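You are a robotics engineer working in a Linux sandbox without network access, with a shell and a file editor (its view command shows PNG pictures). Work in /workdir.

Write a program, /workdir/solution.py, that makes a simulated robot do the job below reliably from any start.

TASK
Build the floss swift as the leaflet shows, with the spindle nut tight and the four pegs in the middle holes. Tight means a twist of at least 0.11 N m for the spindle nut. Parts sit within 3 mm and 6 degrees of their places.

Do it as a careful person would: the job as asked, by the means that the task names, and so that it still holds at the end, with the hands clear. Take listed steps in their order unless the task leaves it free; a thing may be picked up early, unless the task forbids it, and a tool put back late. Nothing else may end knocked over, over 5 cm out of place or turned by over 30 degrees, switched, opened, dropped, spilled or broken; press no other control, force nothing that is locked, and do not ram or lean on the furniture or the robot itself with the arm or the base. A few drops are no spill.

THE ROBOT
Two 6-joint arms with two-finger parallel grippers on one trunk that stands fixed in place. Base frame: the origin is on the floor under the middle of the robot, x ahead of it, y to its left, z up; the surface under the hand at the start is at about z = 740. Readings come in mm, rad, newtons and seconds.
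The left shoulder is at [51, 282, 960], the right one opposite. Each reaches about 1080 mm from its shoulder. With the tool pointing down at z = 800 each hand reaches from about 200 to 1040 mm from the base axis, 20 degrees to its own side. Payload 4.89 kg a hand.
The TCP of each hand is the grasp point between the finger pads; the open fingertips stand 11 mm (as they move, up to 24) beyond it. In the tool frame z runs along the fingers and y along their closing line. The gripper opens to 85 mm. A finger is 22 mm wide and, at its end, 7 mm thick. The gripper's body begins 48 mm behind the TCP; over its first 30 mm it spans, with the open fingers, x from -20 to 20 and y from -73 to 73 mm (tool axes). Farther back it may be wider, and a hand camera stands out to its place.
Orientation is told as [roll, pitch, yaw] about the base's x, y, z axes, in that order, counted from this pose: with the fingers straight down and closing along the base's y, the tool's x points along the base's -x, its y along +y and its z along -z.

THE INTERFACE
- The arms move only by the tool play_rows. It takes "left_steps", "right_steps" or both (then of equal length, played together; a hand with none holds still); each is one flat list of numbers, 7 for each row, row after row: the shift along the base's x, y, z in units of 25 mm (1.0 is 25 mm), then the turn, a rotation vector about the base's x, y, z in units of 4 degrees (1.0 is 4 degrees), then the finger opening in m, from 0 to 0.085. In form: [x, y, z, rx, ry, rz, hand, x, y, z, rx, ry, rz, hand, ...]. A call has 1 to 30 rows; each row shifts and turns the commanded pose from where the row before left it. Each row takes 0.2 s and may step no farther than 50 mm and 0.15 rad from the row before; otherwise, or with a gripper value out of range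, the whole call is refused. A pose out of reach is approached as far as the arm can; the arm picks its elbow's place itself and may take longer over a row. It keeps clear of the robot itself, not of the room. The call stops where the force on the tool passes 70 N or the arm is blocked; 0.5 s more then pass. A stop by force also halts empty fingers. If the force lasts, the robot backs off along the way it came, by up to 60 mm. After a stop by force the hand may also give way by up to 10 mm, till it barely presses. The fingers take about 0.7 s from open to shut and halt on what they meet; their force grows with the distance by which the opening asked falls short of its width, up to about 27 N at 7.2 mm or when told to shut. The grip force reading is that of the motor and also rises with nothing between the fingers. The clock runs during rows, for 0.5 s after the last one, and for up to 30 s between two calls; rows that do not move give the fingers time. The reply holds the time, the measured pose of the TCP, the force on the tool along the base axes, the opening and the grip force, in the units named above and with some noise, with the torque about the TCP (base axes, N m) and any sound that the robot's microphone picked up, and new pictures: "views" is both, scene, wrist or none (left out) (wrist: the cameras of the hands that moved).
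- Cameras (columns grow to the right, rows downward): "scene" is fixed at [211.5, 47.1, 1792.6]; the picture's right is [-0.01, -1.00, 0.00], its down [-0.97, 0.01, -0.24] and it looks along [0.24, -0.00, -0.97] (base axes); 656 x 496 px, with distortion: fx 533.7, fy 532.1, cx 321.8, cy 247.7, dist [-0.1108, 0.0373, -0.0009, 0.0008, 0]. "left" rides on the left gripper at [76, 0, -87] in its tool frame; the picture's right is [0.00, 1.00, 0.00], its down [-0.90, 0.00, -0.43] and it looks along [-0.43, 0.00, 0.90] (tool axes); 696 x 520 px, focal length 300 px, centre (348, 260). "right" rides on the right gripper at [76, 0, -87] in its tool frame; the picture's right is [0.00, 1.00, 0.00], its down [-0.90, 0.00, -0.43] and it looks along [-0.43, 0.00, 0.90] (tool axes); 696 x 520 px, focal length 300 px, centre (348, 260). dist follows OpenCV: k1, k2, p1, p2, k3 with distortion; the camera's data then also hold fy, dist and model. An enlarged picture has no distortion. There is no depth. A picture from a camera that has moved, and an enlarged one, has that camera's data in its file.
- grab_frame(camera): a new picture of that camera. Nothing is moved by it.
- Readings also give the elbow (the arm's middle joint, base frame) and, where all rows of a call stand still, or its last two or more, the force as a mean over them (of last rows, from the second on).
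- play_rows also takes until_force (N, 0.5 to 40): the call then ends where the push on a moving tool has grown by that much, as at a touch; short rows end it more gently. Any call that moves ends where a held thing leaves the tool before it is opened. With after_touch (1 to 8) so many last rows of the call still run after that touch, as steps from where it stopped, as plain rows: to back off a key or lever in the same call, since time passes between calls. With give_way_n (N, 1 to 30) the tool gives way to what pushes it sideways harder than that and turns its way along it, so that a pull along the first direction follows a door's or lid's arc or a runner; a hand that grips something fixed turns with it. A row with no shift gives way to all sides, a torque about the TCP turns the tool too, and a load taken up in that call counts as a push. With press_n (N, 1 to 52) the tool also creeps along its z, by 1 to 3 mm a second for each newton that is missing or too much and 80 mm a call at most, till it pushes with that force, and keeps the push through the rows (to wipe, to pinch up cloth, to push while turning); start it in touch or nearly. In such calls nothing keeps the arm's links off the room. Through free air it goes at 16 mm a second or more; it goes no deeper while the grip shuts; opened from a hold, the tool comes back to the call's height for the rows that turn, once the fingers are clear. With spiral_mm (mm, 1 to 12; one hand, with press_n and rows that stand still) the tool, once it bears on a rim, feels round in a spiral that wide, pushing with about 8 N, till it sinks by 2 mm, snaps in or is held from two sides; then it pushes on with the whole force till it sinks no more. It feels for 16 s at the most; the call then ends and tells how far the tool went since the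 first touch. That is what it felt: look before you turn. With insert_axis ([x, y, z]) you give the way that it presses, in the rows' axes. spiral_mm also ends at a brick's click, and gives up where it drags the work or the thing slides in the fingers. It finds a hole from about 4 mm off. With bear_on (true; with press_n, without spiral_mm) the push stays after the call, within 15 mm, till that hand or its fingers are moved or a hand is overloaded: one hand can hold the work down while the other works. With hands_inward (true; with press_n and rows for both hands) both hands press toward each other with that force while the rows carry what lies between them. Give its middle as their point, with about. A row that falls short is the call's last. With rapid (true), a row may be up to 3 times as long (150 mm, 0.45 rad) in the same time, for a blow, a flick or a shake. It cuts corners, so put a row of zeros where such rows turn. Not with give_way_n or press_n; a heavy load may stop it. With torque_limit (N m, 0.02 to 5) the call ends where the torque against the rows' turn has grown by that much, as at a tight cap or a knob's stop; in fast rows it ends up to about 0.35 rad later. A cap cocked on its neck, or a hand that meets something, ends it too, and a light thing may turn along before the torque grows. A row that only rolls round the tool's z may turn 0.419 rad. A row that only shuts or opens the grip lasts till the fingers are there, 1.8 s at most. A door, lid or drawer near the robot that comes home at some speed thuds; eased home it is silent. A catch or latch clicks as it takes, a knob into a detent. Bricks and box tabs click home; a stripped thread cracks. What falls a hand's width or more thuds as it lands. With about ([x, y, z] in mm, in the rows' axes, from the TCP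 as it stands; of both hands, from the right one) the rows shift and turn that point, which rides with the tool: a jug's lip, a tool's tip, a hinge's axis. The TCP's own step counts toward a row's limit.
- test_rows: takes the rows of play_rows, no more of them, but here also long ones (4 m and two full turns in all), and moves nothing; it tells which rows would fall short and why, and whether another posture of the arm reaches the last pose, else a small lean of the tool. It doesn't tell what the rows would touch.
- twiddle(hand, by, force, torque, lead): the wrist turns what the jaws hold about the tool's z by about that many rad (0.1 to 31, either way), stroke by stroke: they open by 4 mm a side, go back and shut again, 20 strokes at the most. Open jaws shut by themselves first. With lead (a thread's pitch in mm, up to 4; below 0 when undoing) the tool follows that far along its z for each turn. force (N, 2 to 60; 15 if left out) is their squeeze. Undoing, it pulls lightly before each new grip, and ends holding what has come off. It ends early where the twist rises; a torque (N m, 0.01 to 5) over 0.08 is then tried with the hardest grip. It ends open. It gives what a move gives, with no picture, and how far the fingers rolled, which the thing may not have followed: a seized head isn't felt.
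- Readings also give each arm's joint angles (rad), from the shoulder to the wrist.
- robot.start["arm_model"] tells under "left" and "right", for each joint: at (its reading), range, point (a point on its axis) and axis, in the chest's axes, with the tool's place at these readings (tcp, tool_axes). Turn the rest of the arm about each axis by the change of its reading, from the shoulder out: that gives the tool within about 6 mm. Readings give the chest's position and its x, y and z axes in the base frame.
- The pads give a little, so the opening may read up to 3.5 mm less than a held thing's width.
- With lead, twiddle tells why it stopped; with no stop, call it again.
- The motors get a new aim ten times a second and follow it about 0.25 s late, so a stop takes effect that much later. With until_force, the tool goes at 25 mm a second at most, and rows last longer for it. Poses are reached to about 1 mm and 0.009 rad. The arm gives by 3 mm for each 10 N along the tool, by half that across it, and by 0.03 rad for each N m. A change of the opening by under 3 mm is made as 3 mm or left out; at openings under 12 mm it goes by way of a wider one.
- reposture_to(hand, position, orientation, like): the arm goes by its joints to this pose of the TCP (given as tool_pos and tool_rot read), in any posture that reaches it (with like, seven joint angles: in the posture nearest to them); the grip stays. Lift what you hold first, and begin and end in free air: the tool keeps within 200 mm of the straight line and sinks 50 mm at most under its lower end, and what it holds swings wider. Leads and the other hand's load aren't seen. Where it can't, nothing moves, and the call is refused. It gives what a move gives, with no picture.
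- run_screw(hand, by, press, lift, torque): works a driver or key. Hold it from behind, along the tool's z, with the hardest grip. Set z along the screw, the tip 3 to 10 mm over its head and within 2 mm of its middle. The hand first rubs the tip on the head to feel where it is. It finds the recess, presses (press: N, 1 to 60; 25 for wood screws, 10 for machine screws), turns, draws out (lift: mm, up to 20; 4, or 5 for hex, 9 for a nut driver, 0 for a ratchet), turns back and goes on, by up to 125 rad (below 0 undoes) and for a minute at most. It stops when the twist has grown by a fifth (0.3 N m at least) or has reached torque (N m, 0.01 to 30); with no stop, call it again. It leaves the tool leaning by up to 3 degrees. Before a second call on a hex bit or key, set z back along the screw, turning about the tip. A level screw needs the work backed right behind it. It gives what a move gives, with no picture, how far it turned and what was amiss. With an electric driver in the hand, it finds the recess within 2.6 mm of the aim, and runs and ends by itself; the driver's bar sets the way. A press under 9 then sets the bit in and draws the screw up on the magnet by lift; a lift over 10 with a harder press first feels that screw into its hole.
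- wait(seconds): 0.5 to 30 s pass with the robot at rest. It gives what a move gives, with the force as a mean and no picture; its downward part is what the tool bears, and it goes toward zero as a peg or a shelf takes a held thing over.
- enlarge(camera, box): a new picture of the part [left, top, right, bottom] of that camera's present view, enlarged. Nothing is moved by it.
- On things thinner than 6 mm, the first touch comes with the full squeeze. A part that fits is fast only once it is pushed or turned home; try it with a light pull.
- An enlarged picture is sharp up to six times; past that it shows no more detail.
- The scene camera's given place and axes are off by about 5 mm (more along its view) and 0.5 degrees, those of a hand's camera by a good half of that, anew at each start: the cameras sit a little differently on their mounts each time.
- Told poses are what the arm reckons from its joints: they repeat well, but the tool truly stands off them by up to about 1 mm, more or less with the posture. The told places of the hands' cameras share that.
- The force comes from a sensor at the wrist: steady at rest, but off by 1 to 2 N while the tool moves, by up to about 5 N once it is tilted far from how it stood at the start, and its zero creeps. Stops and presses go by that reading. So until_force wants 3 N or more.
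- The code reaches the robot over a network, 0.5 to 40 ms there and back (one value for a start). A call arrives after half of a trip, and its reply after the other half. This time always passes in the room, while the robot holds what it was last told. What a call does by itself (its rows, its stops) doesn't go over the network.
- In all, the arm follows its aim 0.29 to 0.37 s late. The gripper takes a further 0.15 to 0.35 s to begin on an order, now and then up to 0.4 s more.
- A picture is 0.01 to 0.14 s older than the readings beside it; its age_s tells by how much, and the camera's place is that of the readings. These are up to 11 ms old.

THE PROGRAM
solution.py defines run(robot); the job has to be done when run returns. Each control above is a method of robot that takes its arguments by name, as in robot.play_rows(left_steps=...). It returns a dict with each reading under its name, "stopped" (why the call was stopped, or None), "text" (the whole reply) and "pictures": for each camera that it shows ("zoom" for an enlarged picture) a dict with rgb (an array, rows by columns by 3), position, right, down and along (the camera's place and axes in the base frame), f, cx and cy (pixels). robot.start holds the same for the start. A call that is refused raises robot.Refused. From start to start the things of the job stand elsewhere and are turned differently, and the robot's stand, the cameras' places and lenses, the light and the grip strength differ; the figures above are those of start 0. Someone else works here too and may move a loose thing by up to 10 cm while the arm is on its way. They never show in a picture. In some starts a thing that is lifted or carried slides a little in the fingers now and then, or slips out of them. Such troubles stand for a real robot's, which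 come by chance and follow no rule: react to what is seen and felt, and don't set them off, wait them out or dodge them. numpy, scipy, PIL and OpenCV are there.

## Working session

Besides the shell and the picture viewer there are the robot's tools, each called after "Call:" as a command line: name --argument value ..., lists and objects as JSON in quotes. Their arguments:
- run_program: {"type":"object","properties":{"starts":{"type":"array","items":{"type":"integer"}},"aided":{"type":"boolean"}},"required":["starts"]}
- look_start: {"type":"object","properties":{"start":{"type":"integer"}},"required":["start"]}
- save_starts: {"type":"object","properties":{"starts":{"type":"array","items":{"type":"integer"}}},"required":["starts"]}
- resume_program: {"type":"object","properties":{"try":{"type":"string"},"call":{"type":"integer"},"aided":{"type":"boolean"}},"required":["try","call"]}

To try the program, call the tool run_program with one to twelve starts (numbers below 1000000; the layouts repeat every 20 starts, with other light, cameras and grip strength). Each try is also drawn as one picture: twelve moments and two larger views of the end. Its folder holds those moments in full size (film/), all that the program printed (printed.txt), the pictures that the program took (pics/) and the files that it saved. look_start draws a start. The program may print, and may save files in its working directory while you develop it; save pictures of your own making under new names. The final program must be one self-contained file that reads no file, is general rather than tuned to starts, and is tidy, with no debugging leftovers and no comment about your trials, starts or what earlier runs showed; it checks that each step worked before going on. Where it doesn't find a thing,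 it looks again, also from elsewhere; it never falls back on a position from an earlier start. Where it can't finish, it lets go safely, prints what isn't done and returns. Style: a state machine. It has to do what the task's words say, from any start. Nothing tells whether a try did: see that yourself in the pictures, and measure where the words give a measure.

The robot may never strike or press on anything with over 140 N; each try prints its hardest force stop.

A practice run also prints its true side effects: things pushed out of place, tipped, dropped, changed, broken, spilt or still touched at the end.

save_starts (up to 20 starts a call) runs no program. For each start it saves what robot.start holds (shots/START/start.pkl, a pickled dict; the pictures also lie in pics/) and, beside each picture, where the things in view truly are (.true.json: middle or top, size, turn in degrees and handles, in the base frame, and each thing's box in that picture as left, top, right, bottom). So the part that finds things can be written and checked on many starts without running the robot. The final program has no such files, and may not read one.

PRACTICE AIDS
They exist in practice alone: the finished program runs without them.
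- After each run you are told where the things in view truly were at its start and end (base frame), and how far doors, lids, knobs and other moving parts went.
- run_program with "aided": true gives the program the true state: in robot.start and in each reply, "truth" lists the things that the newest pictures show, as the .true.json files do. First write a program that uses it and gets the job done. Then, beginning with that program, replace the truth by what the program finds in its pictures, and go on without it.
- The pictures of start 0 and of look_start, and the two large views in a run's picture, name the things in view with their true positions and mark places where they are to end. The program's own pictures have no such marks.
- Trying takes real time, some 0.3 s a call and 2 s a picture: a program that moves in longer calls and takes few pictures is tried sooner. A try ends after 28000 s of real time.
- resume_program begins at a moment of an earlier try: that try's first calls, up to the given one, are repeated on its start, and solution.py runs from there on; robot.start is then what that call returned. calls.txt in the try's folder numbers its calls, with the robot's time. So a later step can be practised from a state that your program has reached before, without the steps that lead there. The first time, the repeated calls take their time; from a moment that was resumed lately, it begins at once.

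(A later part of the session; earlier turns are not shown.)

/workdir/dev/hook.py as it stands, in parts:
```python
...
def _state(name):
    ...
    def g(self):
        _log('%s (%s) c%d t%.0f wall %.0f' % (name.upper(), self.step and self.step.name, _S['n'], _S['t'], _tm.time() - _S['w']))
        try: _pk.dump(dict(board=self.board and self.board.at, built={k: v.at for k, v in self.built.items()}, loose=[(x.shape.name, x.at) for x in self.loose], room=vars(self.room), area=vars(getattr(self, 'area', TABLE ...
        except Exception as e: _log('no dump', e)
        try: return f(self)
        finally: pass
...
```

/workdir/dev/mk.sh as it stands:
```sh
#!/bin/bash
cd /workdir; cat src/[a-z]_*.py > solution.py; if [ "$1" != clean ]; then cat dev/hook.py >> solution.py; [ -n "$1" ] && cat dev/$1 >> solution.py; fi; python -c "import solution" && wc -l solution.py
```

```bash
cd /workdir; sed -i 's/for h in self.hands}/for h in (self.left, self.right)}/' dev/hook.py; dev/mk.sh; cat src/a_geometry.py src/b_models.py
```

```text
1675 solution.py
"""Builds the floss swift: feet, hub, washers, arms, spindle nut and four pegs.

Lengths are in mm and angles in rad; a pose is a 4 x 4 matrix. Every part is found by fitting
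the edges of its model to pictures of the hand cameras, and a state machine does the steps.
"""
from collections import Counter, namedtuple
from functools import lru_cache

import cv2
import numpy as np
from scipy.spatial.transform import Rotation

# ---------------------------------------------------------------------------------- geometry

X, Y, Z = np.eye(3)
DEGREE = np.pi / 180
norm = np.linalg.norm


def pose(place=(0, 0, 0), turn=(0, 0, 0)):
    """The pose at a place, turned by a rotation vector."""
    matrix = np.eye(4)
    matrix[:3, :3] = cv2.Rodrigues(np.array(turn, float))[0]
    matrix[:3, 3] = place
    return matrix


def inverse(matrix):
    return np.linalg.inv(matrix)


def carry(matrix, points):
    return np.asarray(points, float) @ matrix[:3, :3].T + matrix[:3, 3]


def nudged(matrix, shift=(0, 0, 0), turn=(0, 0, 0), about=None):
    """The pose turned about a point (its own origin by default), then shifted."""
    about = matrix[:3, 3] if about is None else np.asarray(about, float)
    return pose(about + shift, turn) @ pose(-about) @ matrix


def raised(matrix, height):
    return nudged(matrix, height * Z)


def turn_between(first, second):
    return Rotation.from_matrix(second[:3, :3] @ first[:3, :3].T).as_rotvec()


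def swing(first, second):
    """The shortest turn that takes one direction to another."""
    axis = np.cross(first, second)
    return unit(axis) * np.arctan2(norm(axis), np.dot(first, second))


def unit(vectors):
    return vectors / np.maximum(norm(vectors, axis=-1, keepdims=True), 1e-9)


def wrap(angle, period=2 * np.pi):
    return (angle + period / 2) % period - period / 2


def ramp(values, low, high):
    return np.clip((values - low) / (high - low), 0, 1)


def level(angle):
    """The level direction at an angle from x."""
    return np.array([np.cos(angle), np.sin(angle), 0])


def heading(matrix):
    return np.arctan2(matrix[1, 0], matrix[0, 0])


def lean(matrix):
    """The angle between a pose's z axis and the vertical, either way up."""
    return np.arccos(min(1.0, abs(matrix[2, 2])))


def levelled(matrix):
    """The pose with its z axis made vertical, the way up that it is."""
    return nudged(matrix, turn=swing(matrix[:3, 2], np.copysign(Z, matrix[2, 2])))


class Solids:
    """A set of boxes and cylinders, each with a pose and half sizes."""

    def __init__(self, poses=(), halves=(), rounds=()):
        self.poses = np.array(poses, float).reshape(-1, 4, 4)
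        self.halves = np.array(halves, float).reshape(-1, 3)
        self.rounds = np.array(rounds, bool)

    def __add__(self, other):
        return Solids(np.r_[self.poses, other.poses], np.r_[self.halves, other.halves],
                      np.r_[self.rounds, other.rounds])

    def __iter__(self):
        return (Solids(*each) for each in zip(self.poses, self.halves, self.rounds[:, None]))

    def at(self, matrix):
        return Solids(matrix @ self.poses, self.halves, self.rounds)

    def only(self, keep):
        return Solids(self.poses[keep], self.halves[keep], self.rounds[keep])

    def near(self, points, reach):
        """Those that may come within reach of the points."""
        middle = (points.max(0) + points.min(0)) / 2
        return self.only(self.distances(middle[None])[:, 0] < norm(points - middle, axis=1).max() + reach)

    def tops(self):
        return self.poses[:, 2, 3] + (np.abs(self.poses[:, 2, :3]) * self.halves).sum(1)

    def local(self, points):
        return (points[None] - self.poses[:, None, :3, 3]) @ self.poses[:, :3, :3]

    def distances(self, points):
        """Signed distances, a row for each solid and a column for each point."""
        local = self.local(points)
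        beyond = np.abs(local) - self.halves[:, None]
        tubes = local[self.rounds]
        beyond[self.rounds, :, 0] = np.hypot(tubes[..., 0], tubes[..., 1]) - self.halves[self.rounds, :1]
        beyond[self.rounds, :, 1] = -1e3
        outside = np.maximum(beyond, 0)
        return np.sqrt(np.einsum('spk,spk->sp', outside, outside)) + np.minimum(beyond.max(2), 0)

    def clearance(self, points, enough=30.0):
        return self.near(points, enough).distances(points).min(initial=enough)

    def hide(self, eye, points, grow=0.0):
        """Which points lie behind one of the solids, seen from the eye."""
        start = self.local(eye[None])
        ray = self.local(points) - start + 1e-9
        halves = self.halves[:, None] + grow
        first, second = (-halves - start) / ray, (halves - start) / ray
        enter, leave = np.minimum(first, second).max(2), np.maximum(first, second).min(2)
        start, ray = start[self.rounds, :, :2], ray[self.rounds, :, :2]
        speed = (ray ** 2).sum(2)
        middle = -(start * ray).sum(2) / speed
        square = middle ** 2 - ((start ** 2).sum(2) - halves[self.rounds, :, 0] ** 2) / speed
        half = np.sqrt(np.maximum(square, 0))
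        enter[self.rounds] = np.maximum(enter[self.rounds], middle - half)
        leave[self.rounds] = np.minimum(leave[self.rounds], middle + half)
        return ((enter < leave) & (enter < 1) & (leave > 0)).any(0)

    def skin(self, spacing):
        """Points spread over the surfaces."""
        points = []
        for matrix, half, is_round in zip(self.poses, self.halves, self.rounds):
            counts = np.maximum(2 + is_round, np.ceil(2 * half / spacing).astype(int) + 1)
            grid = np.stack(np.meshgrid(*[np.linspace(-1, 1, n) for n in counts]), -1).reshape(-1, 3)
            grid = grid[np.abs(grid).max(1) > 0.999]
            if is_round:
                grid[:, :2] = unit(grid[:, :2]) * np.abs(grid[:, :2]).max(1, keepdims=True)
            points.append(carry(matrix, grid * half))
        return np.concatenate(points)


def box(xs, ys, zs):
    spans = np.array([xs, ys, zs], float)
    return Solids(pose(spans.mean(1)), np.ptp(spans, axis=1) / 2, [False])


def tube(radius, zs, x=0.0, y=0.0):
    return Solids(pose((x, y, np.mean(zs))), (radius, radius, np.ptp(zs) / 2), [True])


def link(first, second, thickness, half_width):
    """A box between two points of the y-z plane."""
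    first, second = np.r_[0.0, first], np.r_[0.0, second]
    return Solids(pose((first + second) / 2, swing(Z, unit(second - first))),
                  (half_width, thickness / 2, norm(second - first) / 2 + thickness / 3), [False])


# ------------------------------------------------------------------------------------ models

def line(first, second, spacing=3.0):
    """An edge: rows of a point and the edge's direction there."""
    first, second = np.array(first, float), np.array(second, float)
    count = max(4, int(norm(second - first) / spacing))
    points = first + np.outer(np.linspace(0, 1, count + 2)[1:-1], second - first)
    return np.c_[points, np.tile(unit(second - first), (count, 1))]


def ring(radius, z, x=0.0, y=0.0):
    angle = np.linspace(0, 2 * np.pi, int(14 + 1.5 * radius), endpoint=False)
    cos, sin = np.cos(angle), np.sin(angle)
    return np.c_[x + radius * cos, y + radius * sin, z + 0 * cos, -sin, cos, 0 * cos]


def box_edges(xs, ys, zs, spacing):
    """The level edges of a box."""
    return ([line((xs[0], y, z), (xs[1], y, z), spacing) for y in ys for z in zs]
            + [line((x, ys[0], z), (x, ys[1], z), spacing) for x in xs for z in zs])


class Shape:
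    """A rigid thing: its solids, its sharp edges, and the flanks of what is turned about its z."""

    def __init__(self, name, tint, solids, edges, flanks=(), width=0.0, bulk=None):
        self.name, self.tint, self.solids, self.width = name, tint, solids, width
        self.edges, self.flanks = edges, flanks
        self.bulk = solids if bulk is None else bulk
        self.points = self.bulk.skin(max(5.0, np.max(self.bulk.halves) / 20))
        self.is_round = self.bulk.rounds.all()
        self.height = np.ptp(self.points[:, 2])

    def outline(self, eye):
        """Samples of all edges as seen from the eye, and the number of each one's edge."""
        edges = list(self.edges)
        bearing, reach = np.arctan2(eye[1], eye[0]), np.hypot(eye[0], eye[1])
        for (r0, z0), (r1, z1) in self.flanks:
            cos = (r0 + (r1 - r0) * (eye[2] - z0) / (z1 - z0)) / max(reach, 1e-6)
            if abs(cos) < 0.9:
                for angle in bearing + np.arccos(cos) * np.array([-1, 1]):
                    edges.append(line(r0 * level(angle) + z0 * Z, r1 * level(angle) + z1 * Z, 2.0))
        return np.concatenate(edges), np.repeat(np.arange(len(edges)), [len(e) for e in edges])


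def bar_parts(length, width, height, notch, holes):
    """Solids and edges of a bar along x with a half-lap notch in its top."""
    end, side, top, lip = length / 2, width / 2, height / 2, notch / 2 + NOTCH_CHAMFER
    sides = (-side, side)
    solids = box((-end, end), sides, (-top, 0))
    edges = [line((-end, y, -top), (end, y, -top)) for y in sides]
    edges += [line((-notch / 2, y, 0), (notch / 2, y, 0)) for y in sides]
    for way in (-1, 1):
        solids += box((way * notch / 2, way * end), sides, (-top, top))
        edges += [line((way * lip, y, top), (way * end, y, top)) for y in sides]
        edges += [line((way * end, y, -top), (way * end, y, top)) for y in sides]
        edges += [line((way * x, -side, z), (way * x, side, z))
                  for x, z in ((end, -top), (end, top), (lip, top), (notch / 2, 0))]
    edges += [ring(4.25 if x else 4.4, z, x) for x in holes for z in (-top, top if x else 0)]
    return solids, edges


def disc(name, tint, radius, height, chamfer, bore):
    top = height / 2
    edges = [ring(r, way * z) for way in (-1, 1)
             for r, z in ((radius, top - chamfer), (radius - chamfer, top), (bore, top))]
    flank = ((radius, chamfer - top), (radius, top - chamfer))
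    solids = tube(radius, (chamfer - top, top - chamfer)) + tube(radius - chamfer, (-top, top))
    return Shape(name, tint, solids, edges, [flank], 2 * radius)


def spindle_foot():
    solids, edges = bar_parts(220, 40, 18, 40.3, ())
    rod = tube(4, (0, SHOULDER)) + tube(3, (SHOULDER, TIP - 1))
    edges += [ring(3.9, SHOULDER + 0.3), ring(2.05, TIP + 0.2)]
    flanks = [((4, 2), (4, SHOULDER - 1)), ((3, SHOULDER), (3, TIP - 1))]
    return Shape('spindle foot', 'wood', solids + rod, edges, flanks, 40, solids)


def nut():
    """A knurled head on a collar."""
    head, collar = ((12.8, -3), (12.8, 6)), ((7, -7), (7, -3))
    solids = tube(12.7, (-3, 6.2)) + tube(12.05, (-3, 7)) + tube(7, (-7, -3))
    edges = [ring(12.05, 7), ring(4.42, 7), ring(12.7, -3), ring(7, -7), ring(3.45, -7)]
    return Shape('spindle nut', 'brass', solids, edges, [head, collar], 25.4)


def peg():
    stem, body, head = ((3.9, -38.3), (3.95, -25.5)), ((7.5, -25.5), (7.5, 26.5)), ((9.38, 26.6), (9.62, 33))
    solids = (tube(3.95, (-38, -25.5)) + tube(2.7, (-39.5, -38)) + tube(7.45, (-25.5, 26.5))
              + tube(9.1, (26.5, 35)) + tube(7.85, (35, 38.5)))
    edges = [ring(*stem[0]), ring(*body[0]), ring(*head[0]), ring(7.95, 38.5)]
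    return Shape('peg', 'purple', solids, edges, [stem, body, head], 18.6)


def board():
    """The board with its peg rack and pins, about the middle of the rack."""
    plate, rack = ((-155, 155), (-175, 565), (-17, -8)), ((-110.5, 110.5), (-15, 15), (-8, 8))
    pins = [tube(r, (-8, top), x, -80) for x in (-5, 75) for r, top in ((8, 1), (4, 6))]
    solids = sum(pins, box(*plate) + box(*rack) + tube(4, (-8, 0), -90, -80))
    edges = box_edges(*plate, 12.0) + box_edges(*rack, 6.0)
    return Shape('board', 'wood', solids, edges, bulk=box(*rack))


NOTCH_CHAMFER = 1.5
SHOULDER, TIP = 66.0, 75.0          # heights on the spindle, from the middle of its foot
PEG_HOLE = 98.0                     # from the spindle to an arm's middle hole
PEG_STEM = 14.0
TABLE_TOP = 740.0
OVER = pose(turn=np.pi * X)
AROUND = pose(turn=np.pi * Z)

BOARD = board()
SPINDLE_FOOT = spindle_foot()
CROSS_FOOT = Shape('cross foot', 'wood', *bar_parts(220, 40, 18, 40.3, (0,)), width=40)
ARM = Shape('arm', 'wood', *bar_parts(270, 30, 16, 30.3, (-122, -98, -74, 0, 74, 98, 122)), width=30)
HUB = disc('hub', 'wood', 19.92, 30, 1.0, 5.15)
WASHER = disc('washer', 'white', 15, 5, 0.4, 4.85)
NUT = nut()
PEG = peg()
TABLE = box((0, 1500), (-1500, 1500), (TABLE_TOP - 40, TABLE_TOP))


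def fingertip(opening):
    """How far the fingertips stand beyond the TCP."""
    return 10.8 + np.sqrt(57.49 ** 2 - (37 - (85.3 - opening) / 2) ** 2) - 44


@lru_cache(maxsize=None)
def gripper(opening):
    """The solids of a hand in its tool frame."""
    tip, half = fingertip(opening), opening / 2
    solids = tube(37.5, (-150, -63)) + box((-11, 11), (-19, 19), (-63, -48.6))
    for way in (-1, 1):
        inner, outer = (way * (half + 7.5), tip - 45), (way * (half + 25.5), tip - 51)
        solids += box((-11, 11), (way * half, way * (half + 7)), (tip - 37.4, tip - 2))
        solids += box((-9, 9), (way * half, way * (half + 7)), (tip - 2, tip))
        solids += box((-8, 8), (way * (half + 7), way * (half + 14)), (tip - 45, tip - 6.5))
        solids += link(inner, outer, 14, 13.5)
        solids += link((way * 13.2, -77.5), inner, 12, 19.5)
        solids += link((way * (55 + 0.15 * opening), -63 - 0.28 * opening), outer, 13, 19.5)
    return solids


@lru_cache(maxsize=None)
def hand_points(opening):
    """Points on a hand, on its camera and on its wrist, in the tool frame."""
    behind = box((30, 105), (-26, 26), (-122, -72)) + tube(50, (-300, -150))
    points = np.r_[gripper(opening).skin(7.0), behind.skin(16.0)]
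    return points[(gripper(opening) + behind).distances(points).min(0) > -1]


def hand_marks(opening):
    """The edges of the finger pads and of the palm that a hand's own camera sees."""
    tip, edges = fingertip(opening), []
    for way in (-1, 1):
        face, rubber, back = way * (opening / 2 + np.array([0, 1.5, 6.56]))
        edges += [line(*ends, spacing) for *ends, spacing in (
            ((-10.95, face, tip - 34), (-10.95, face, tip - 5), 2),
            ((-6, face, tip), (6, face, tip), 1.5),
            ((10.95, rubber, tip - 29), (10.95, rubber, tip - 5), 2),
            ((10.95, back, tip - 25), (10.95, back, tip - 5), 2),
            ((10.13, face, tip - 2.27), (10.13, back, tip - 2.27), 0.8),
            ((10.95, rubber, tip - 37.4), (10.95, back - 2 * way, tip - 37.4), 0.6),
            ((10.25, way * 7.86, -48.66), (10.25, way * 18.48, -48.66), 1),
            ((10.14, 0, -50.71), (10.25, way * 7.86, -48.66), 0.8),
            ((10.25, way * 18.48, -48.66), (11.35, way * 18.48, -51.66), 0.6))]
    return Shape('hand', None, tube(37.5, (-150, -140)), edges)
```

```bash
cd /workdir; cat src/c_vision.py src/d_finding.py
```

```text
# ------------------------------------------------------------------------------------ vision

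CAMERA_MOUNT = pose((76.2, 0, -86.6), -25.5 * DEGREE * Y) @ pose(turn=90 * DEGREE * Z)
COLOUR_AXES = np.float32([[0.3, 0.5, 0.2], [0.8, 0, -0.8], [-0.4, 0.8, -0.4]])


class View:
    """A picture of a hand's camera, as log brightness, red against blue and green against both."""

    def __init__(self, picture, tool, mount, opening, cast=(0, 0, 0)):
        self.tool, self.camera = tool, tool @ mount
        self.eye = self.camera[:3, 3]
        self.focal, self.centre = picture['f'], np.array([picture['cx'], picture['cy']]) - 0.5
        rgb = picture['rgb'].astype(np.float32) + 16
        self.plain = cv2.transform(rgb, COLOUR_AXES)
        self.image = cv2.transform(np.log(rgb), COLOUR_AXES) - np.float32(cast)
        self.size = np.array(self.image.shape[1::-1])
        self.hand = gripper(round(opening)).at(tool)

    def project(self, points):
        local = (points - self.eye) @ self.camera[:3, :3]
        return local[..., :2] * (self.focal / np.maximum(local[..., 2:], 1.0)) + self.centre

    def pixel_size(self, points):
        return (points - self.eye) @ self.camera[:3, 2] / self.focal

    def covers(self, points, border=4):
        pixels = self.project(points)
        return ((pixels > border) & (pixels < self.size - 1 - border)).all(-1)

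    def read(self, points, image=None):
        pixels = self.project(points).astype(np.float32)
        image = self.image if image is None else image
        return cv2.remap(image, pixels, None, cv2.INTER_LINEAR, borderMode=cv2.BORDER_REPLICATE)

    def cast(self):
        """The colour of the brighter half of the picture, which is taken for grey."""
        pixels = self.image[::4, ::4].reshape(-1, 3)
        return np.median(pixels[pixels[:, 0] > np.median(pixels[:, 0])], 0) * (0, 1, 1)

    def tinted(self, tint, masks):
        """How much each pixel has of a tint, from 0 to 1; none where one of the solids is."""
        bright, red, green = cv2.split(cv2.GaussianBlur(self.image, (0, 0), 0.8))
        share = {'wood': lambda: ramp(red, 0.08, 0.18) * ramp(green, 0.16, 0.1) * ramp(green, -0.25, -0.15),
                 'brass': lambda: ramp(red, 0.2, 0.4) * ramp(green, 0.07, 0.14),
                 'purple': lambda: ramp(green, -0.12, -0.22),
                 'white': lambda: ramp(bright - np.median(bright), 0, 0.6) * ramp(red, 0.3, 0.15)}[tint]()
        for solid in masks:
            hull = cv2.convexHull(self.project(solid.skin(50.0)).astype(np.int32))
            cv2.fillConvexPoly(share, hull, 0)
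        return share


class Trace:
    """The visible edge samples of a shape in one view, in the shape's own frame."""

    def __init__(self, view, shape, at, others, margin):
        samples, edges = shape.outline(carry(inverse(at), view.eye))
        keep = view.covers(carry(at, samples[:, :3]))
        samples, edges = samples[keep], edges[keep]
        points = carry(at, samples[:, :3])
        keep = ~shape.solids.at(at).hide(view.eye, points, -0.12)
        samples, edges, points = samples[keep], edges[keep], points[keep]
        if others is not None and len(points):
            before = points + (4 * margin + 1) * unit(view.eye - points)
            around = (others + view.hand).near(np.r_[points, [view.eye]], margin)
            keep = ~(around.hide(view.eye, before, margin) | around.hide(view.eye, points, -0.6))
            samples, edges = samples[keep], edges[keep]
        self.view, self.samples, self.edges = view, samples, edges
        self.weights = np.minimum(1, np.sqrt(12 / np.bincount(edges, minlength=1)[edges]))

    def place(self, at):
        """The samples' points, their directions along the edge and those across it."""
        points, along = carry(at, self.samples[:, :3]), self.samples[:, 3:] @ at[:3, :3].T
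        return points, along, unit(np.cross(along, points - self.view.eye))

    def scan(self, at, reach):
        """Looks across each edge for steps of colour and keeps their offsets and strengths."""
        self.points, along, self.across = self.place(at)
        self.pixel = self.view.pixel_size(self.points)
        step = np.maximum(0.7 * self.pixel, reach / 14)[:, None]
        offsets = np.arange(-16, 17) * step
        lines = self.points[:, None] + offsets[..., None] * self.across[:, None]
        aside = (along * np.minimum(1.5 * step, 1.2 * self.pixel[:, None] + 0.2))[:, None]
        colour = sum(self.view.read(lines + k * aside, self.view.plain) for k in (-1, 0, 1))
        change = norm(colour[:, 2:] - colour[:, :-2], axis=2) / colour[:, 8:-8, :1].mean(1)
        before, here, after = change[:, :-2], change[:, 1:-1], change[:, 2:]
        peak = (here >= before) & (here > after)
        bend = np.minimum(before - 2 * here + after, -1e-6)
        self.offsets = offsets[:, 2:-2] + step * np.clip((before - after) / (2 * bend), -1, 1)
        contrast = np.maximum(here - np.quantile(change, 0.3, axis=1)[:, None], 0)
        noise = 0.015 + 1.5 * np.median(change)
        self.strengths = peak * contrast ** 2 / (contrast ** 2 + noise ** 2)
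        self.strengths *= 0.6 + 0.4 * contrast / (contrast + 0.3)

    def match(self, at, spread):
        """For each sample: its point, the offset to the likeliest step and the trust in that."""
        points = carry(at, self.samples[:, :3])
        gaps = self.offsets - ((points - self.points) * self.across).sum(1)[:, None]
        spread = np.maximum(spread, 0.8 * self.pixel)[:, None]
        trust = self.strengths * np.exp(-0.5 * (gaps / spread) ** 2)
        rows, best = np.arange(len(points)), trust.argmax(1)
        return points, gaps[rows, best], trust[rows, best]


class Fit:
    """A shape's pose, with the share of its visible edges that the pictures bear out."""

    def __init__(self, at, quality=0.0, seen=0.0):
        self.at, self.quality, self.seen = at, quality, seen

    @property
    def merit(self):
        return self.quality * self.seen / (self.seen + 15)


def sweep(views, shape, starts, reach, others):
    """Slides each start level to where its edges meet most contrast; gives them best first."""
    grain = max(1.0, reach / 7, min(view.pixel_size(starts[0][:3, 3]) for view in views))
    steps = np.arange(-round(reach / grain), round(reach / grain) + 1) * grain
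    shifts = np.stack(np.meshgrid(steps, steps), -1).reshape(-1, 2)
    scores, mass = np.zeros((len(starts), len(shifts))), np.full((len(starts), 1), 10.0)
    for view in views:
        blur = max(0.7 * grain / max(view.pixel_size(starts[0][:3, 3]), 0.02), 0.5)
        image, traces = cv2.GaussianBlur(view.image, (0, 0), min(blur, 12)), {}
        for k, start in enumerate(starts):
            attitude = tuple(np.round(4 * start[:3, :3]).flat)
            if attitude not in traces:
                traces[attitude] = Trace(view, shape, start, others, 1.0)
            trace = traces[attitude]
            if len(trace.samples) < 8:
                continue
            every = 1 + len(trace.samples) // 160
            points, _, across = (part[::every] for part in trace.place(start))
            pixels = view.project(points)
            moves = np.stack([view.project(points + axis) - pixels for axis in (X, Y)], 1)
            middles = pixels[:, None] + shifts @ moves
            aside = (view.project(points + grain * across) - pixels)[:, None]
            sides = [cv2.remap(image, (middles + way * aside).astype(np.float32), None,
                               cv2.INTER_LINEAR, borderMode=cv2.BORDER_REPLICATE) for way in (-1, 1)]
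            change = norm(sides[0] - sides[1], axis=2)
            scores[k] += every * trace.weights[::every] @ (change / (change + 0.15))
            mass[k] += trace.weights.sum()
    scores = scores / mass - 0.01 * (norm(shifts, axis=1) / max(reach, 1)) ** 2
    return [nudged(starts[k], (*shifts[scores[k].argmax()], 0)) for k in np.argsort(-scores.max(1))], grain


def refine(views, shape, start, slack, others, reach=2.0, expected=None, axes=np.eye(3)):
    """Draws a shape's edges onto those in the pictures.

    slack tells how far the pose may stray from the expected one: three shifts in mm and three
    turns in degrees, along the given axes.
    """
    expected = start if expected is None else expected
    frame = np.kron(np.eye(2), axes)
    stiffness = frame @ np.diag((np.array(slack) * np.repeat([1, DEGREE], 3)) ** -2.0) @ frame.T
    at = start
    for span in (reach, max(reach / 3, 0.6), 0.5):
        traces = [Trace(view, shape, at, others, 0.6 + span / 3) for view in views]
        traces = [trace for trace in traces if len(trace.samples) >= 6]
        if not traces:
            return Fit(at)
        for trace in traces:
            trace.scan(at, span)
        for spread in span * np.array([0.7, 0.5, 0.35, 0.25]):
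            stray = np.r_[at[:3, 3] - expected[:3, 3], turn_between(expected, at)]
            normal, pull = stiffness.copy(), -stiffness @ stray
            for trace in traces:
                points, gaps, trust = trace.match(at, spread)
                rows = np.c_[trace.across, np.cross(points - at[:3, 3], trace.across)]
                weights = trust * trace.weights / (0.1 ** 2 + trace.pixel ** 2 + (spread / 2) ** 2)
                normal += rows.T @ (rows * weights[:, None])
                pull += rows.T @ (weights * gaps)
            step = np.linalg.solve(normal, pull)
            at = nudged(at, step[:3], step[3:])
    seen = sum(trace.weights.sum() for trace in traces)
    borne = sum(trace.weights @ np.minimum(1, trace.match(at, 0.25)[2] / 0.6) for trace in traces)
    return Fit(at, borne / seen, seen)


def match(views, shape, starts, reach, slack, others, tries=3, axes=np.eye(3)):
    """The best fit that is reached from the most promising of some unlike starts."""
    ranked, grain = sweep(views, shape, starts, reach, others)
    chosen = []
    for start in ranked:
        if not any(abs(start[2, 3] - other[2, 3]) < 1 and norm(turn_between(start, other)) < 0.3
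                   for other in chosen):
            chosen.append(start)
    fits = [refine(views, shape, start, slack, others, 1.5 * grain + 0.5, axes=axes) for start in chosen[:tries]]
    return max(fits, key=lambda fit: fit.merit)


def calibrate(picture, opening):
    """The camera's true pose on the hand, from where the pads and the palm appear."""
    view, shape, fits = View(picture, np.eye(4), CAMERA_MOUNT, opening), hand_marks(opening), []
    for depth in np.arange(-10, 11, 2.0):
        (start,), _ = sweep([view], shape, [pose(depth * Z)], 7.0, None)
        fits.append(refine([view], shape, start, (4, 4, 5, 0.4, 0.4, 0.4), None, 1.5, np.eye(4)))
    fit = max(fits, key=lambda fit: fit.merit)
    return Fit(inverse(fit.at) @ CAMERA_MOUNT, fit.quality, fit.seen)


# ----------------------------------------------------------------------------------- finding

CELL = 3.0
LYING_FLAT = (5, 5, 0.5, 0.03, 0.03, 3)


class Thing:
    """A shape at a pose."""

    def __init__(self, shape, at):
        self.shape, self.at = shape, at

    @property
    def place(self):
        return self.at[:3, 3]

    @property
    def solids(self):
        return self.shape.solids.at(self.at)

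    @property
    def points(self):
        return carry(self.at, self.shape.points)


def solids_of(things):
    return sum((thing.solids for thing in things), Solids())


def yawed(sides, step, offsets):
    return [[pose(turn=(yaw + offset) * DEGREE * Z) @ side for offset in offsets for side in sides]
            for yaw in range(0, 180, step)]


@lru_cache(maxsize=None)
def postures(shape, lying):
    """The ways in which a shape may stand or lie, in groups that look alike from above."""
    if shape is PEG:
        return yawed([pose(turn=way * 90 * DEGREE * Y) for way in (-1, 1)], 15, (0, -5, 5)) if lying else [[pose()]]
    if lying:
        return []
    if shape.is_round:
        tilted = [pose(turn=tilt * DEGREE * level(way * DEGREE))
                  for tilt, step in ((22, 45), (50, 30), (90, 20)) for way in range(0, 360, step)]
        return [[pose()] + tilted + [OVER] * (shape is NUT)]
    return yawed({BOARD: [pose(), AROUND], SPINDLE_FOOT: [pose()]}.get(shape, [pose(), OVER]), 5, (0, -1.7, 1.7))


def rest_height(shape, at):
    """How high a shape's origin lies above what bears it; a standing peg rests on its shoulder."""
    height = -(shape.points @ at[2, :3]).min()
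    if shape is BOARD:
        return height + 9
    return height - PEG_STEM if shape is PEG and at[2, 2] > 0.9 else height


@lru_cache(maxsize=None)
def stencils(shape, lying, group):
    """Level cuts through a shape: each one's height, and weights for its inside and its rim."""
    at = postures(shape, lying)[group][0]
    points, cuts = carry(at, shape.points), []
    xs, ys = (CELL * np.arange(-n, n + 1) for n in (np.abs(points[:, :2]).max(0) / CELL).astype(int) + 4)
    for height in (-20, 0, 20) if np.ptp(points[:, 2]) > 50 else (0,):
        grid = np.stack(np.meshgrid(xs, ys, height), -1).reshape(-1, 3)
        gap = shape.bulk.at(at).distances(grid).min(0).reshape(len(ys), len(xs))
        inside, rim = gap < 0, (gap > 4) & (gap < 10)
        cuts.append((height, np.float32(inside / inside.sum() - rim / rim.sum())))
    return cuts


def spots(view, shape, known, area, count):
    """The places where a view's colours look most like the shape, with postures and scores."""
    share = view.tinted(shape.tint, sum((thing.shape.bulk.at(thing.at) for thing in known
                                         if thing.shape.tint == shape.tint), Solids()))
    reach = 1.25 * (view.eye[2] - TABLE_TOP)
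    span = np.arange(-reach, reach, CELL)
    grid = np.stack(np.meshgrid(view.eye[0] + span, view.eye[1] + span, 0), -1)[:, :, 0]
    inside = area.distances(grid.reshape(-1, 3) + TABLE_TOP * Z).reshape(grid.shape[:2]) <= 0

    @lru_cache(maxsize=None)
    def ground(z):
        return view.read(grid + z * Z, share) * view.covers(grid + z * Z, 0)

    for lying in (False, True):
        groups = postures(shape, lying)
        heights = [round(TABLE_TOP + 9 - carry(turns[0], shape.points)[:, 2].min()) for turns in groups]
        scores = np.array([np.mean([cv2.filter2D(ground(height + rise), -1, weights)
                                    for rise, weights in stencils(shape, lying, group)], 0)
                           for group, height in enumerate(heights)] + [0 * ground(TABLE_TOP)])
        score = scores.max(0) * inside
        for _ in range(count):
            row, column = np.unravel_index(score.argmax(), score.shape)
            if score[row, column] < (0.1 if shape.tint == 'white' else 0.4):
                break
            group = scores[:, row, column].argmax()
            place = grid[row, column] + heights[group] * Z
            yield place, groups[group], score[row, column]
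            outline = carry(pose(place) @ groups[group][0], shape.points)[:, :2] - grid[0, 0, :2]
            outline = cv2.convexHull(np.int32(outline / CELL))
            cv2.fillConvexPoly(score, outline, 0)
            cv2.polylines(score, [outline], True, 0, 4)


def resting(eye, place, shape, turns, ground):
    """The poses along a line of sight in which the shape would be borne by the ground."""
    starts = []
    for top in np.unique(np.round(ground.tops())):
        poses = [nudged(turn, eye + (place - eye) * (top + rest_height(shape, turn) - eye[2]) / (place[2] - eye[2]))
                 for turn in turns]
        sole = carry(poses[0], shape.points) * (1, 1, 0) + top * Z
        below, above = ((ground.near(sole, 6).distances(sole + rise * Z) < 0).any(0).mean() for rise in (-3, 4))
        if below > above + 0.05 and above < 0.2:
            starts += poses
    return starts


def search(views, wanted, known, area):
    """Looks for the wanted shapes in an area, among the known things; gives those that it finds."""
    found = []
    for shape in dict.fromkeys(wanted):
        things, fits, missing = known + found, [], wanted.count(shape)
        others = solids_of(things)
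        slack = (5, 5, 3, 8, 8, 1) if shape.is_round else LYING_FLAT
        for view in views:
            for place, turns, score in spots(view, shape, things, area, missing + 2):
                starts = resting(view.eye, place, shape, turns, others + TABLE)
                if starts:
                    fit = match([view], shape, starts, 9.0, slack, others)
                    if fit.merit > (0.6 if shape.tint in ('wood', 'white') else 0.45):
                        fits.append((fit.merit + 0.6 * score, fit))
        for _, fit in sorted(fits, key=lambda pair: -pair[0]):
            if missing and solids_of(found).clearance(carry(fit.at, 0.6 * shape.points)) > -2:
                found.append(Thing(shape, fit.at))
                missing -= 1
    return found
```

```bash
cd /workdir; cat src/f_planning.py; cat dev/lg.py dev/lib.py dev/ed.py
```

```text
# ---------------------------------------------------------------------------------- planning

Choice = namedtuple('Choice', 'cost tool opening width')
AMPLE = 5.0                         # mm of room that are as good as any more
YAWS = np.arange(-180, 180, 15) * DEGREE


def room_for(hand, choice, obstacles, thing=Solids()):
    """The room that a hand has at a choice's pose and on its way straight down to it."""
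    opened, shut = (carry(choice.tool, hand_points(round(gap))) for gap in (choice.opening, choice.width))
    if (abs(hand.roll(choice.tool)) > ROLL_LIMIT or obstacles.clearance(hand.wrist(choice.tool)[None], 70) < 70
            or obstacles.clearance(shut, 1.0) < 0.5):
        return 0.0
    around = (obstacles + thing).near(opened, 45)
    if around.clearance(opened, 1.0) < 0.5:
        return 0.0
    return min(around.clearance(opened + rise * Z, AMPLE) for rise in (AMPLE, 15, 28, 45))


def best_choice(hand, choices, obstacles, thing=Solids()):
    """The cheapest choice that leaves the hand room, if there is one."""
    best, worth = None, -np.inf
    for choice in sorted(choices, key=lambda choice: choice.cost):
        if AMPLE - choice.cost <= worth:
            break
        room = room_for(hand, choice, obstacles, thing)
        if room > 1 and room - choice.cost > worth and hand.reaches(choice.tool):
            best, worth = choice, room - choice.cost
    return best


def awkwardness(tool):
    """Grows as the camera turns away from the robot and as the tool leans."""
    return abs(yaw_of(tool)) / 2 + lean(tool)


def bar_holds(bar, distances):
    """Ways to take a bar across its width, with the camera over its middle."""
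    up = np.sign(bar.at[2, 2])
    for rank, distance in enumerate(distances):
        for way in (-1, 1):
            turn = np.diag([-way, way * up, -up, 1])
            depths = bar.shape.height / 2 - np.array([2.5, 6.5, 9.5])
            yield 3 * rank, bar.at @ pose(way * distance * X) @ turn, bar.shape.width, depths


def round_holds(thing):
    """Ways to take a round thing across its axis, leaning the hand toward the top of it."""
    shape, axis = thing.shape, thing.at[:3, 2]
    is_level = lean(thing.at) < 8 * DEGREE
    middle, width, depths = {HUB: (0, HUB.width, (7, 2)), WASHER: (0, WASHER.width, (2.5, 1.2)),
                             NUT: (2, NUT.width, (5.5, 3.5, 1))}.get(shape, (30, PEG.width, (14,)))
    if shape is PEG and lean(thing.at) > 30 * DEGREE:
        middle, width, depths = 6, 14.9, (5, 3, 1.5)
    for yaw in YAWS if is_level else np.arctan2(axis[1], axis[0]) + np.array([0, np.pi]):
        tilt = np.arctan2(-axis @ level(yaw), axis[2])
        aligned = 0 if is_level else np.clip(-wrap(tilt, np.pi), -30 * DEGREE, 50 * DEGREE)
        pitches = [0] if is_level and (axis[2] > 0 or shape in (HUB, WASHER)) else \
            [aligned, *np.array([-30, -22, -10, 0, 20, 40]) * DEGREE]
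        for pitch in pitches:
            askew = wrap(tilt + pitch, np.pi if shape in (HUB, WASHER) else 2 * np.pi)
            cost = 4 * abs(askew) + 6 * (askew < -32 * DEGREE) + 6 * (askew > 63 * DEGREE)
            yield cost, attitude(carry(thing.at, middle * Z), yaw, pitch), width, depths


def grasps(holds):
    """Each hold at several depths, and with the fingers wide or close by the thing."""
    for cost, middle, width, depths in holds:
        for rank, depth in enumerate(depths):
            for extra, spare, aside in ((0, 22, 0), (1, 11, 0), (1, 14, 5.3), (1, 14, -5.3)):
                tool = middle @ pose((0, aside, depth - fingertip(width)))
                yield Choice(cost + awkwardness(tool) + 1.5 * rank + extra, tool, width + spare, width)


def placings(hand, seat, width, radial=None):
    """Ways to bring a hand's load to a seat; radial is a line along which the fingers should open."""
    shape = hand.load.shape
    turns = [pose(turn=yaw * Z) for yaw in YAWS] if shape.is_round else [pose(), AROUND]
    if shape in (HUB, WASHER):
        turns += [turn @ OVER for turn in turns]
    for turn in turns:
        tool = seat @ turn @ inverse(hand.load.at)
        cost = awkwardness(tool) + norm(turn_between(hand.aim, tool)) / 2 - 3 * tool[2, 0]
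        if radial is not None and lean(tool) < 15 * DEGREE:
            cost += 6 * abs(radial @ tool[:3, 0])
        if -tool[2, 2] > np.cos((25 if shape is NUT else 66) * DEGREE):
            yield Choice(cost, tool, width + 13, width)


def layings(hand, places, obstacles):
    """Ways to put a hand's load down at some places so that it stays, at best the right way up."""
    load = hand.load
    rests = {PEG: {90: 0}, NUT: {0: 0, 90: 3, 180: 6}}.get(load.shape, {0: 0, 180: 0})
    for pitch in np.arange(-30, 61, 5) * DEGREE:
        tilt = np.arccos(np.clip((attitude((0, 0, 0), 0, pitch) @ load.at)[2, 2], -1, 1)) / DEGREE
        cost = min(extra + (abs(tilt - rest) / 8) ** 2 for rest, extra in rests.items())
        for rank, place in enumerate(places if cost < 10 else []):
            for yaw in np.array([90, -90, 45, -45, 0]) * DEGREE:
                tool = attitude((0, 0, 0), yaw, pitch)
                points = carry(tool, load.points)
                tool = nudged(tool, place - points.mean(0) * (1, 1, 0) + (1 - points[:, 2].min()) * Z)
                if obstacles.clearance(carry(tool, load.points) + 10 * Z, 10) >= 10:
                    for drop in (0, 3, 6):
                        yield Choice(cost + rank / 2 + drop / 3 + abs(np.cos(yaw)), raised(tool, drop),
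                                     hand.opening + 13, hand.opening)


def way_out(thing, obstacles):
    """The level shift along a free path that gives a thing most room."""
    points = thing.points
    around = obstacles.only(obstacles.tops() > points[:, 2].min() + 3)
    ways = [distance * level(yaw) for distance in (20, 40, 60) for yaw in YAWS]
    least = min(around.clearance(points), 0) - 0.5
    return max(ways, key=lambda way: around.clearance(points + way) - norm(way) / 5
               - 100 * any(around.clearance(points + share * way) < least for share in (0.1, 0.3, 0.6)))


def body_points(hand):
    """Points on a hand and its load, in the tool frame."""
    points = hand_points(round(max(hand.opening, hand.grip)))
    return np.r_[points, hand.load.points] if hand.load else points


def is_clear(hand, tools, obstacles, margin):
    points = body_points(hand)
    return all(obstacles.clearance(carry(tool, points), margin) >= margin for tool in tools)


def route(hand, goal, obstacles):
    """Up, across and down to a goal, no higher than it takes to pass over everything."""
    ends = hand.aim, goal
    lowest = [carry(end, body_points(hand))[:, 2].min() for end in ends]
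    for height in TABLE_TOP + np.arange(48, 400, 12):
        first, last = (raised(end, max(0, height - low)) for end, low in zip(ends, lowest))
        if is_clear(hand, [first] + hand.path(first, last, 25.0, 0.2), obstacles, 10):
            return first, last, goal
    raise Setback('there is no free way')


def viewpoint(hand, tool, marks, obstacles):
    """The pose moved aside just so far that neither hand nor load hides the marks."""
    blind = gripper(round(hand.opening)) + hand.load.solids
    for distance in (16, 26, 38, 50):
        for angle in np.array([180, 135, 225, 90, 270, 0]) * DEGREE:
            aside = nudged(tool, distance * level(yaw_of(tool) + np.pi + angle))
            eye = carry(aside, hand.mount[:3, 3])
            if not blind.at(aside).hide(eye, marks, 1.5).any() and is_clear(hand, [aside], obstacles, 5):
                return aside
    return raised(tool, 25)


#!/usr/bin/env python
# lg.py run_start from to  : compact log between call numbers
import sys,re,glob
f=sorted(glob.glob('/workdir/runs/%s*/log.txt'%sys.argv[1]) if '_' not in sys.argv[1] else ['/workdir/runs/%s_start%s/log.txt'%tuple(sys.argv[1].split('_'))])[0]
a=int(sys.argv[2]) if len(sys.argv)>2 else 0; b=int(sys.argv[3]) if len(sys.argv)>3 else 1e9
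t=open(f).read().replace('\n        e',' e'); c=0
for l in t.split('\n'):
    m=re.search(r'\bc(\d+) ',l)
    if m: c=int(m.group(1))
    if a<=c<=b:
        l=re.sub(r' +',' ',l).replace('until_force','uf').replace('[0.0 0.0 0.0]','[]').replace('-0.0','0').replace('.0 ',' ').replace('.0]',']')
        print(l[:230])
import sys,glob,pickle,time,json,os
import numpy as np, cv2
np.set_printoptions(precision=2,suppress=True,linewidth=200)
src=''.join(open(f).read() for f in sorted(glob.glob('/workdir/src/[a-z]_*.py')))
open('/workdir/dev/sol.py','w').write(src)
sys.path.insert(0,'/workdir/dev')
import sol
from sol import *
R0=np.diag([-1.,1,-1,1])
def toolpose(s,h):
    m=np.eye(4); m[:3,:3]=Rotation.from_euler('xyz',s[h+'_tool_rot']).as_matrix(); m=m@R0; m[:3,3]=s[h+'_tool_pos']; return m
def load(f):
    D=pickle.load(open(f,'rb')); s=D['state']; p=list(D['reply']['pictures'].values())[0]
    h=min(('left','right'),key=lambda h:abs(np.linalg.norm(np.array(p['position'])-s[h+'_tool_pos'])-115))
    return p,toolpose(s,h),s[h+'_opening'],h,D['reply'].get('truth')
def one(pat): return sorted(glob.glob(pat))[0]
def view_of(f,mounts=None):
    p,t,o,h,tr=load(f); v=View(p,t,mounts[h] if mounts else CAMERA_MOUNT,o); v.rgb=p['rgb']; v.h=h; v.truth=tr; return v
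def canvas(v,s=2): return cv2.resize(v.rgb,None,fx=s,fy=s,interpolation=cv2.INTER_CUBIC)
def draw(im,v,shape,at,others=Solids(),s=2,col=None):
    t=Trace(v,shape,at,others,0.8)
    if len(t.samples)<1: return im
    t.scan(at,0.5); P,g,tr=t.match(at,0.25)
    for q,w in zip(v.project(P),tr):
        cv2.circle(im,tuple(np.round(((q+.5)*s-.5)*16).astype(int)),20,col or ((0,255,0) if w>.3 else (255,0,0)),-1,cv2.LINE_AA,4)
    return im
def save(ims,cols=2,scale=1.0,out='/workdir/pics/m.png'):
    if scale!=1: ims=[cv2.resize(i,None,fx=scale,fy=scale,interpolation=cv2.INTER_AREA) for i in ims]
    h=max(i.shape[0] for i in ims); w=max(i.shape[1] for i in ims); cols=min(cols,len(ims))
    W=np.zeros((h*((len(ims)+cols-1)//cols),w*cols,3),np.uint8)
    for k,i in enumerate(ims): W[k//cols*h:k//cols*h+i.shape[0],k%cols*w:k%cols*w+i.shape[1]]=i
    cv2.imwrite(out,W[...,::-1])
def six(m): return np.r_[m[:3,3],np.degrees(Rotation.from_matrix(m[:3,:3]).as_rotvec())]
RUNS=sorted(glob.glob('/workdir/runs/01[34]_start1*'))
def V(run,n):
    d='/workdir/runs/%s_start%s/'%tuple(run.split('_'))
    p,t,m,o,c,tr=pickle.load(open(d+'v%03d.pkl'%n,'rb')); v=View(p,t,m,o,c); v.rgb=p['rgb']; v.truth=tr; v.n=n; return v
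SHAPES={s.name:s for s in vars(sol).values() if isinstance(s,Shape)}
def M(run,n):
    d='/workdir/runs/%s_start%s/'%tuple(run.split('_'))
    ids,name,starts,reach,slack,o,tries,axes,at=pickle.load(open(d+'m%03d.pkl'%n,'rb'))
    return dict(views=[V(run,i) for i in ids],shape=SHAPES[name],starts=starts,reach=reach,slack=slack,others=Solids(*o),tries=tries,axes=axes),at
def show(run,n,s=1):
    k,at=M(run,n); return [draw(canvas(v,s),v,k['shape'],at,k['others'],s) for v in k['views']]
def sub(f,a,b):
    f='/workdir/'+f; s=open(f).read(); assert s.count(a)==1,(f,a,s.count(a)); open(f,'w').write(s.replace(a,b))
def between(f,a,b,new):
    f='/workdir/'+f; s=open(f).read(); assert s.count(a)==1,(f,a,s.count(a)); i=s.index(a); j=s.index(b,i) if b else len(s); open(f,'w').write(s[:i]+new+s[j:])
```

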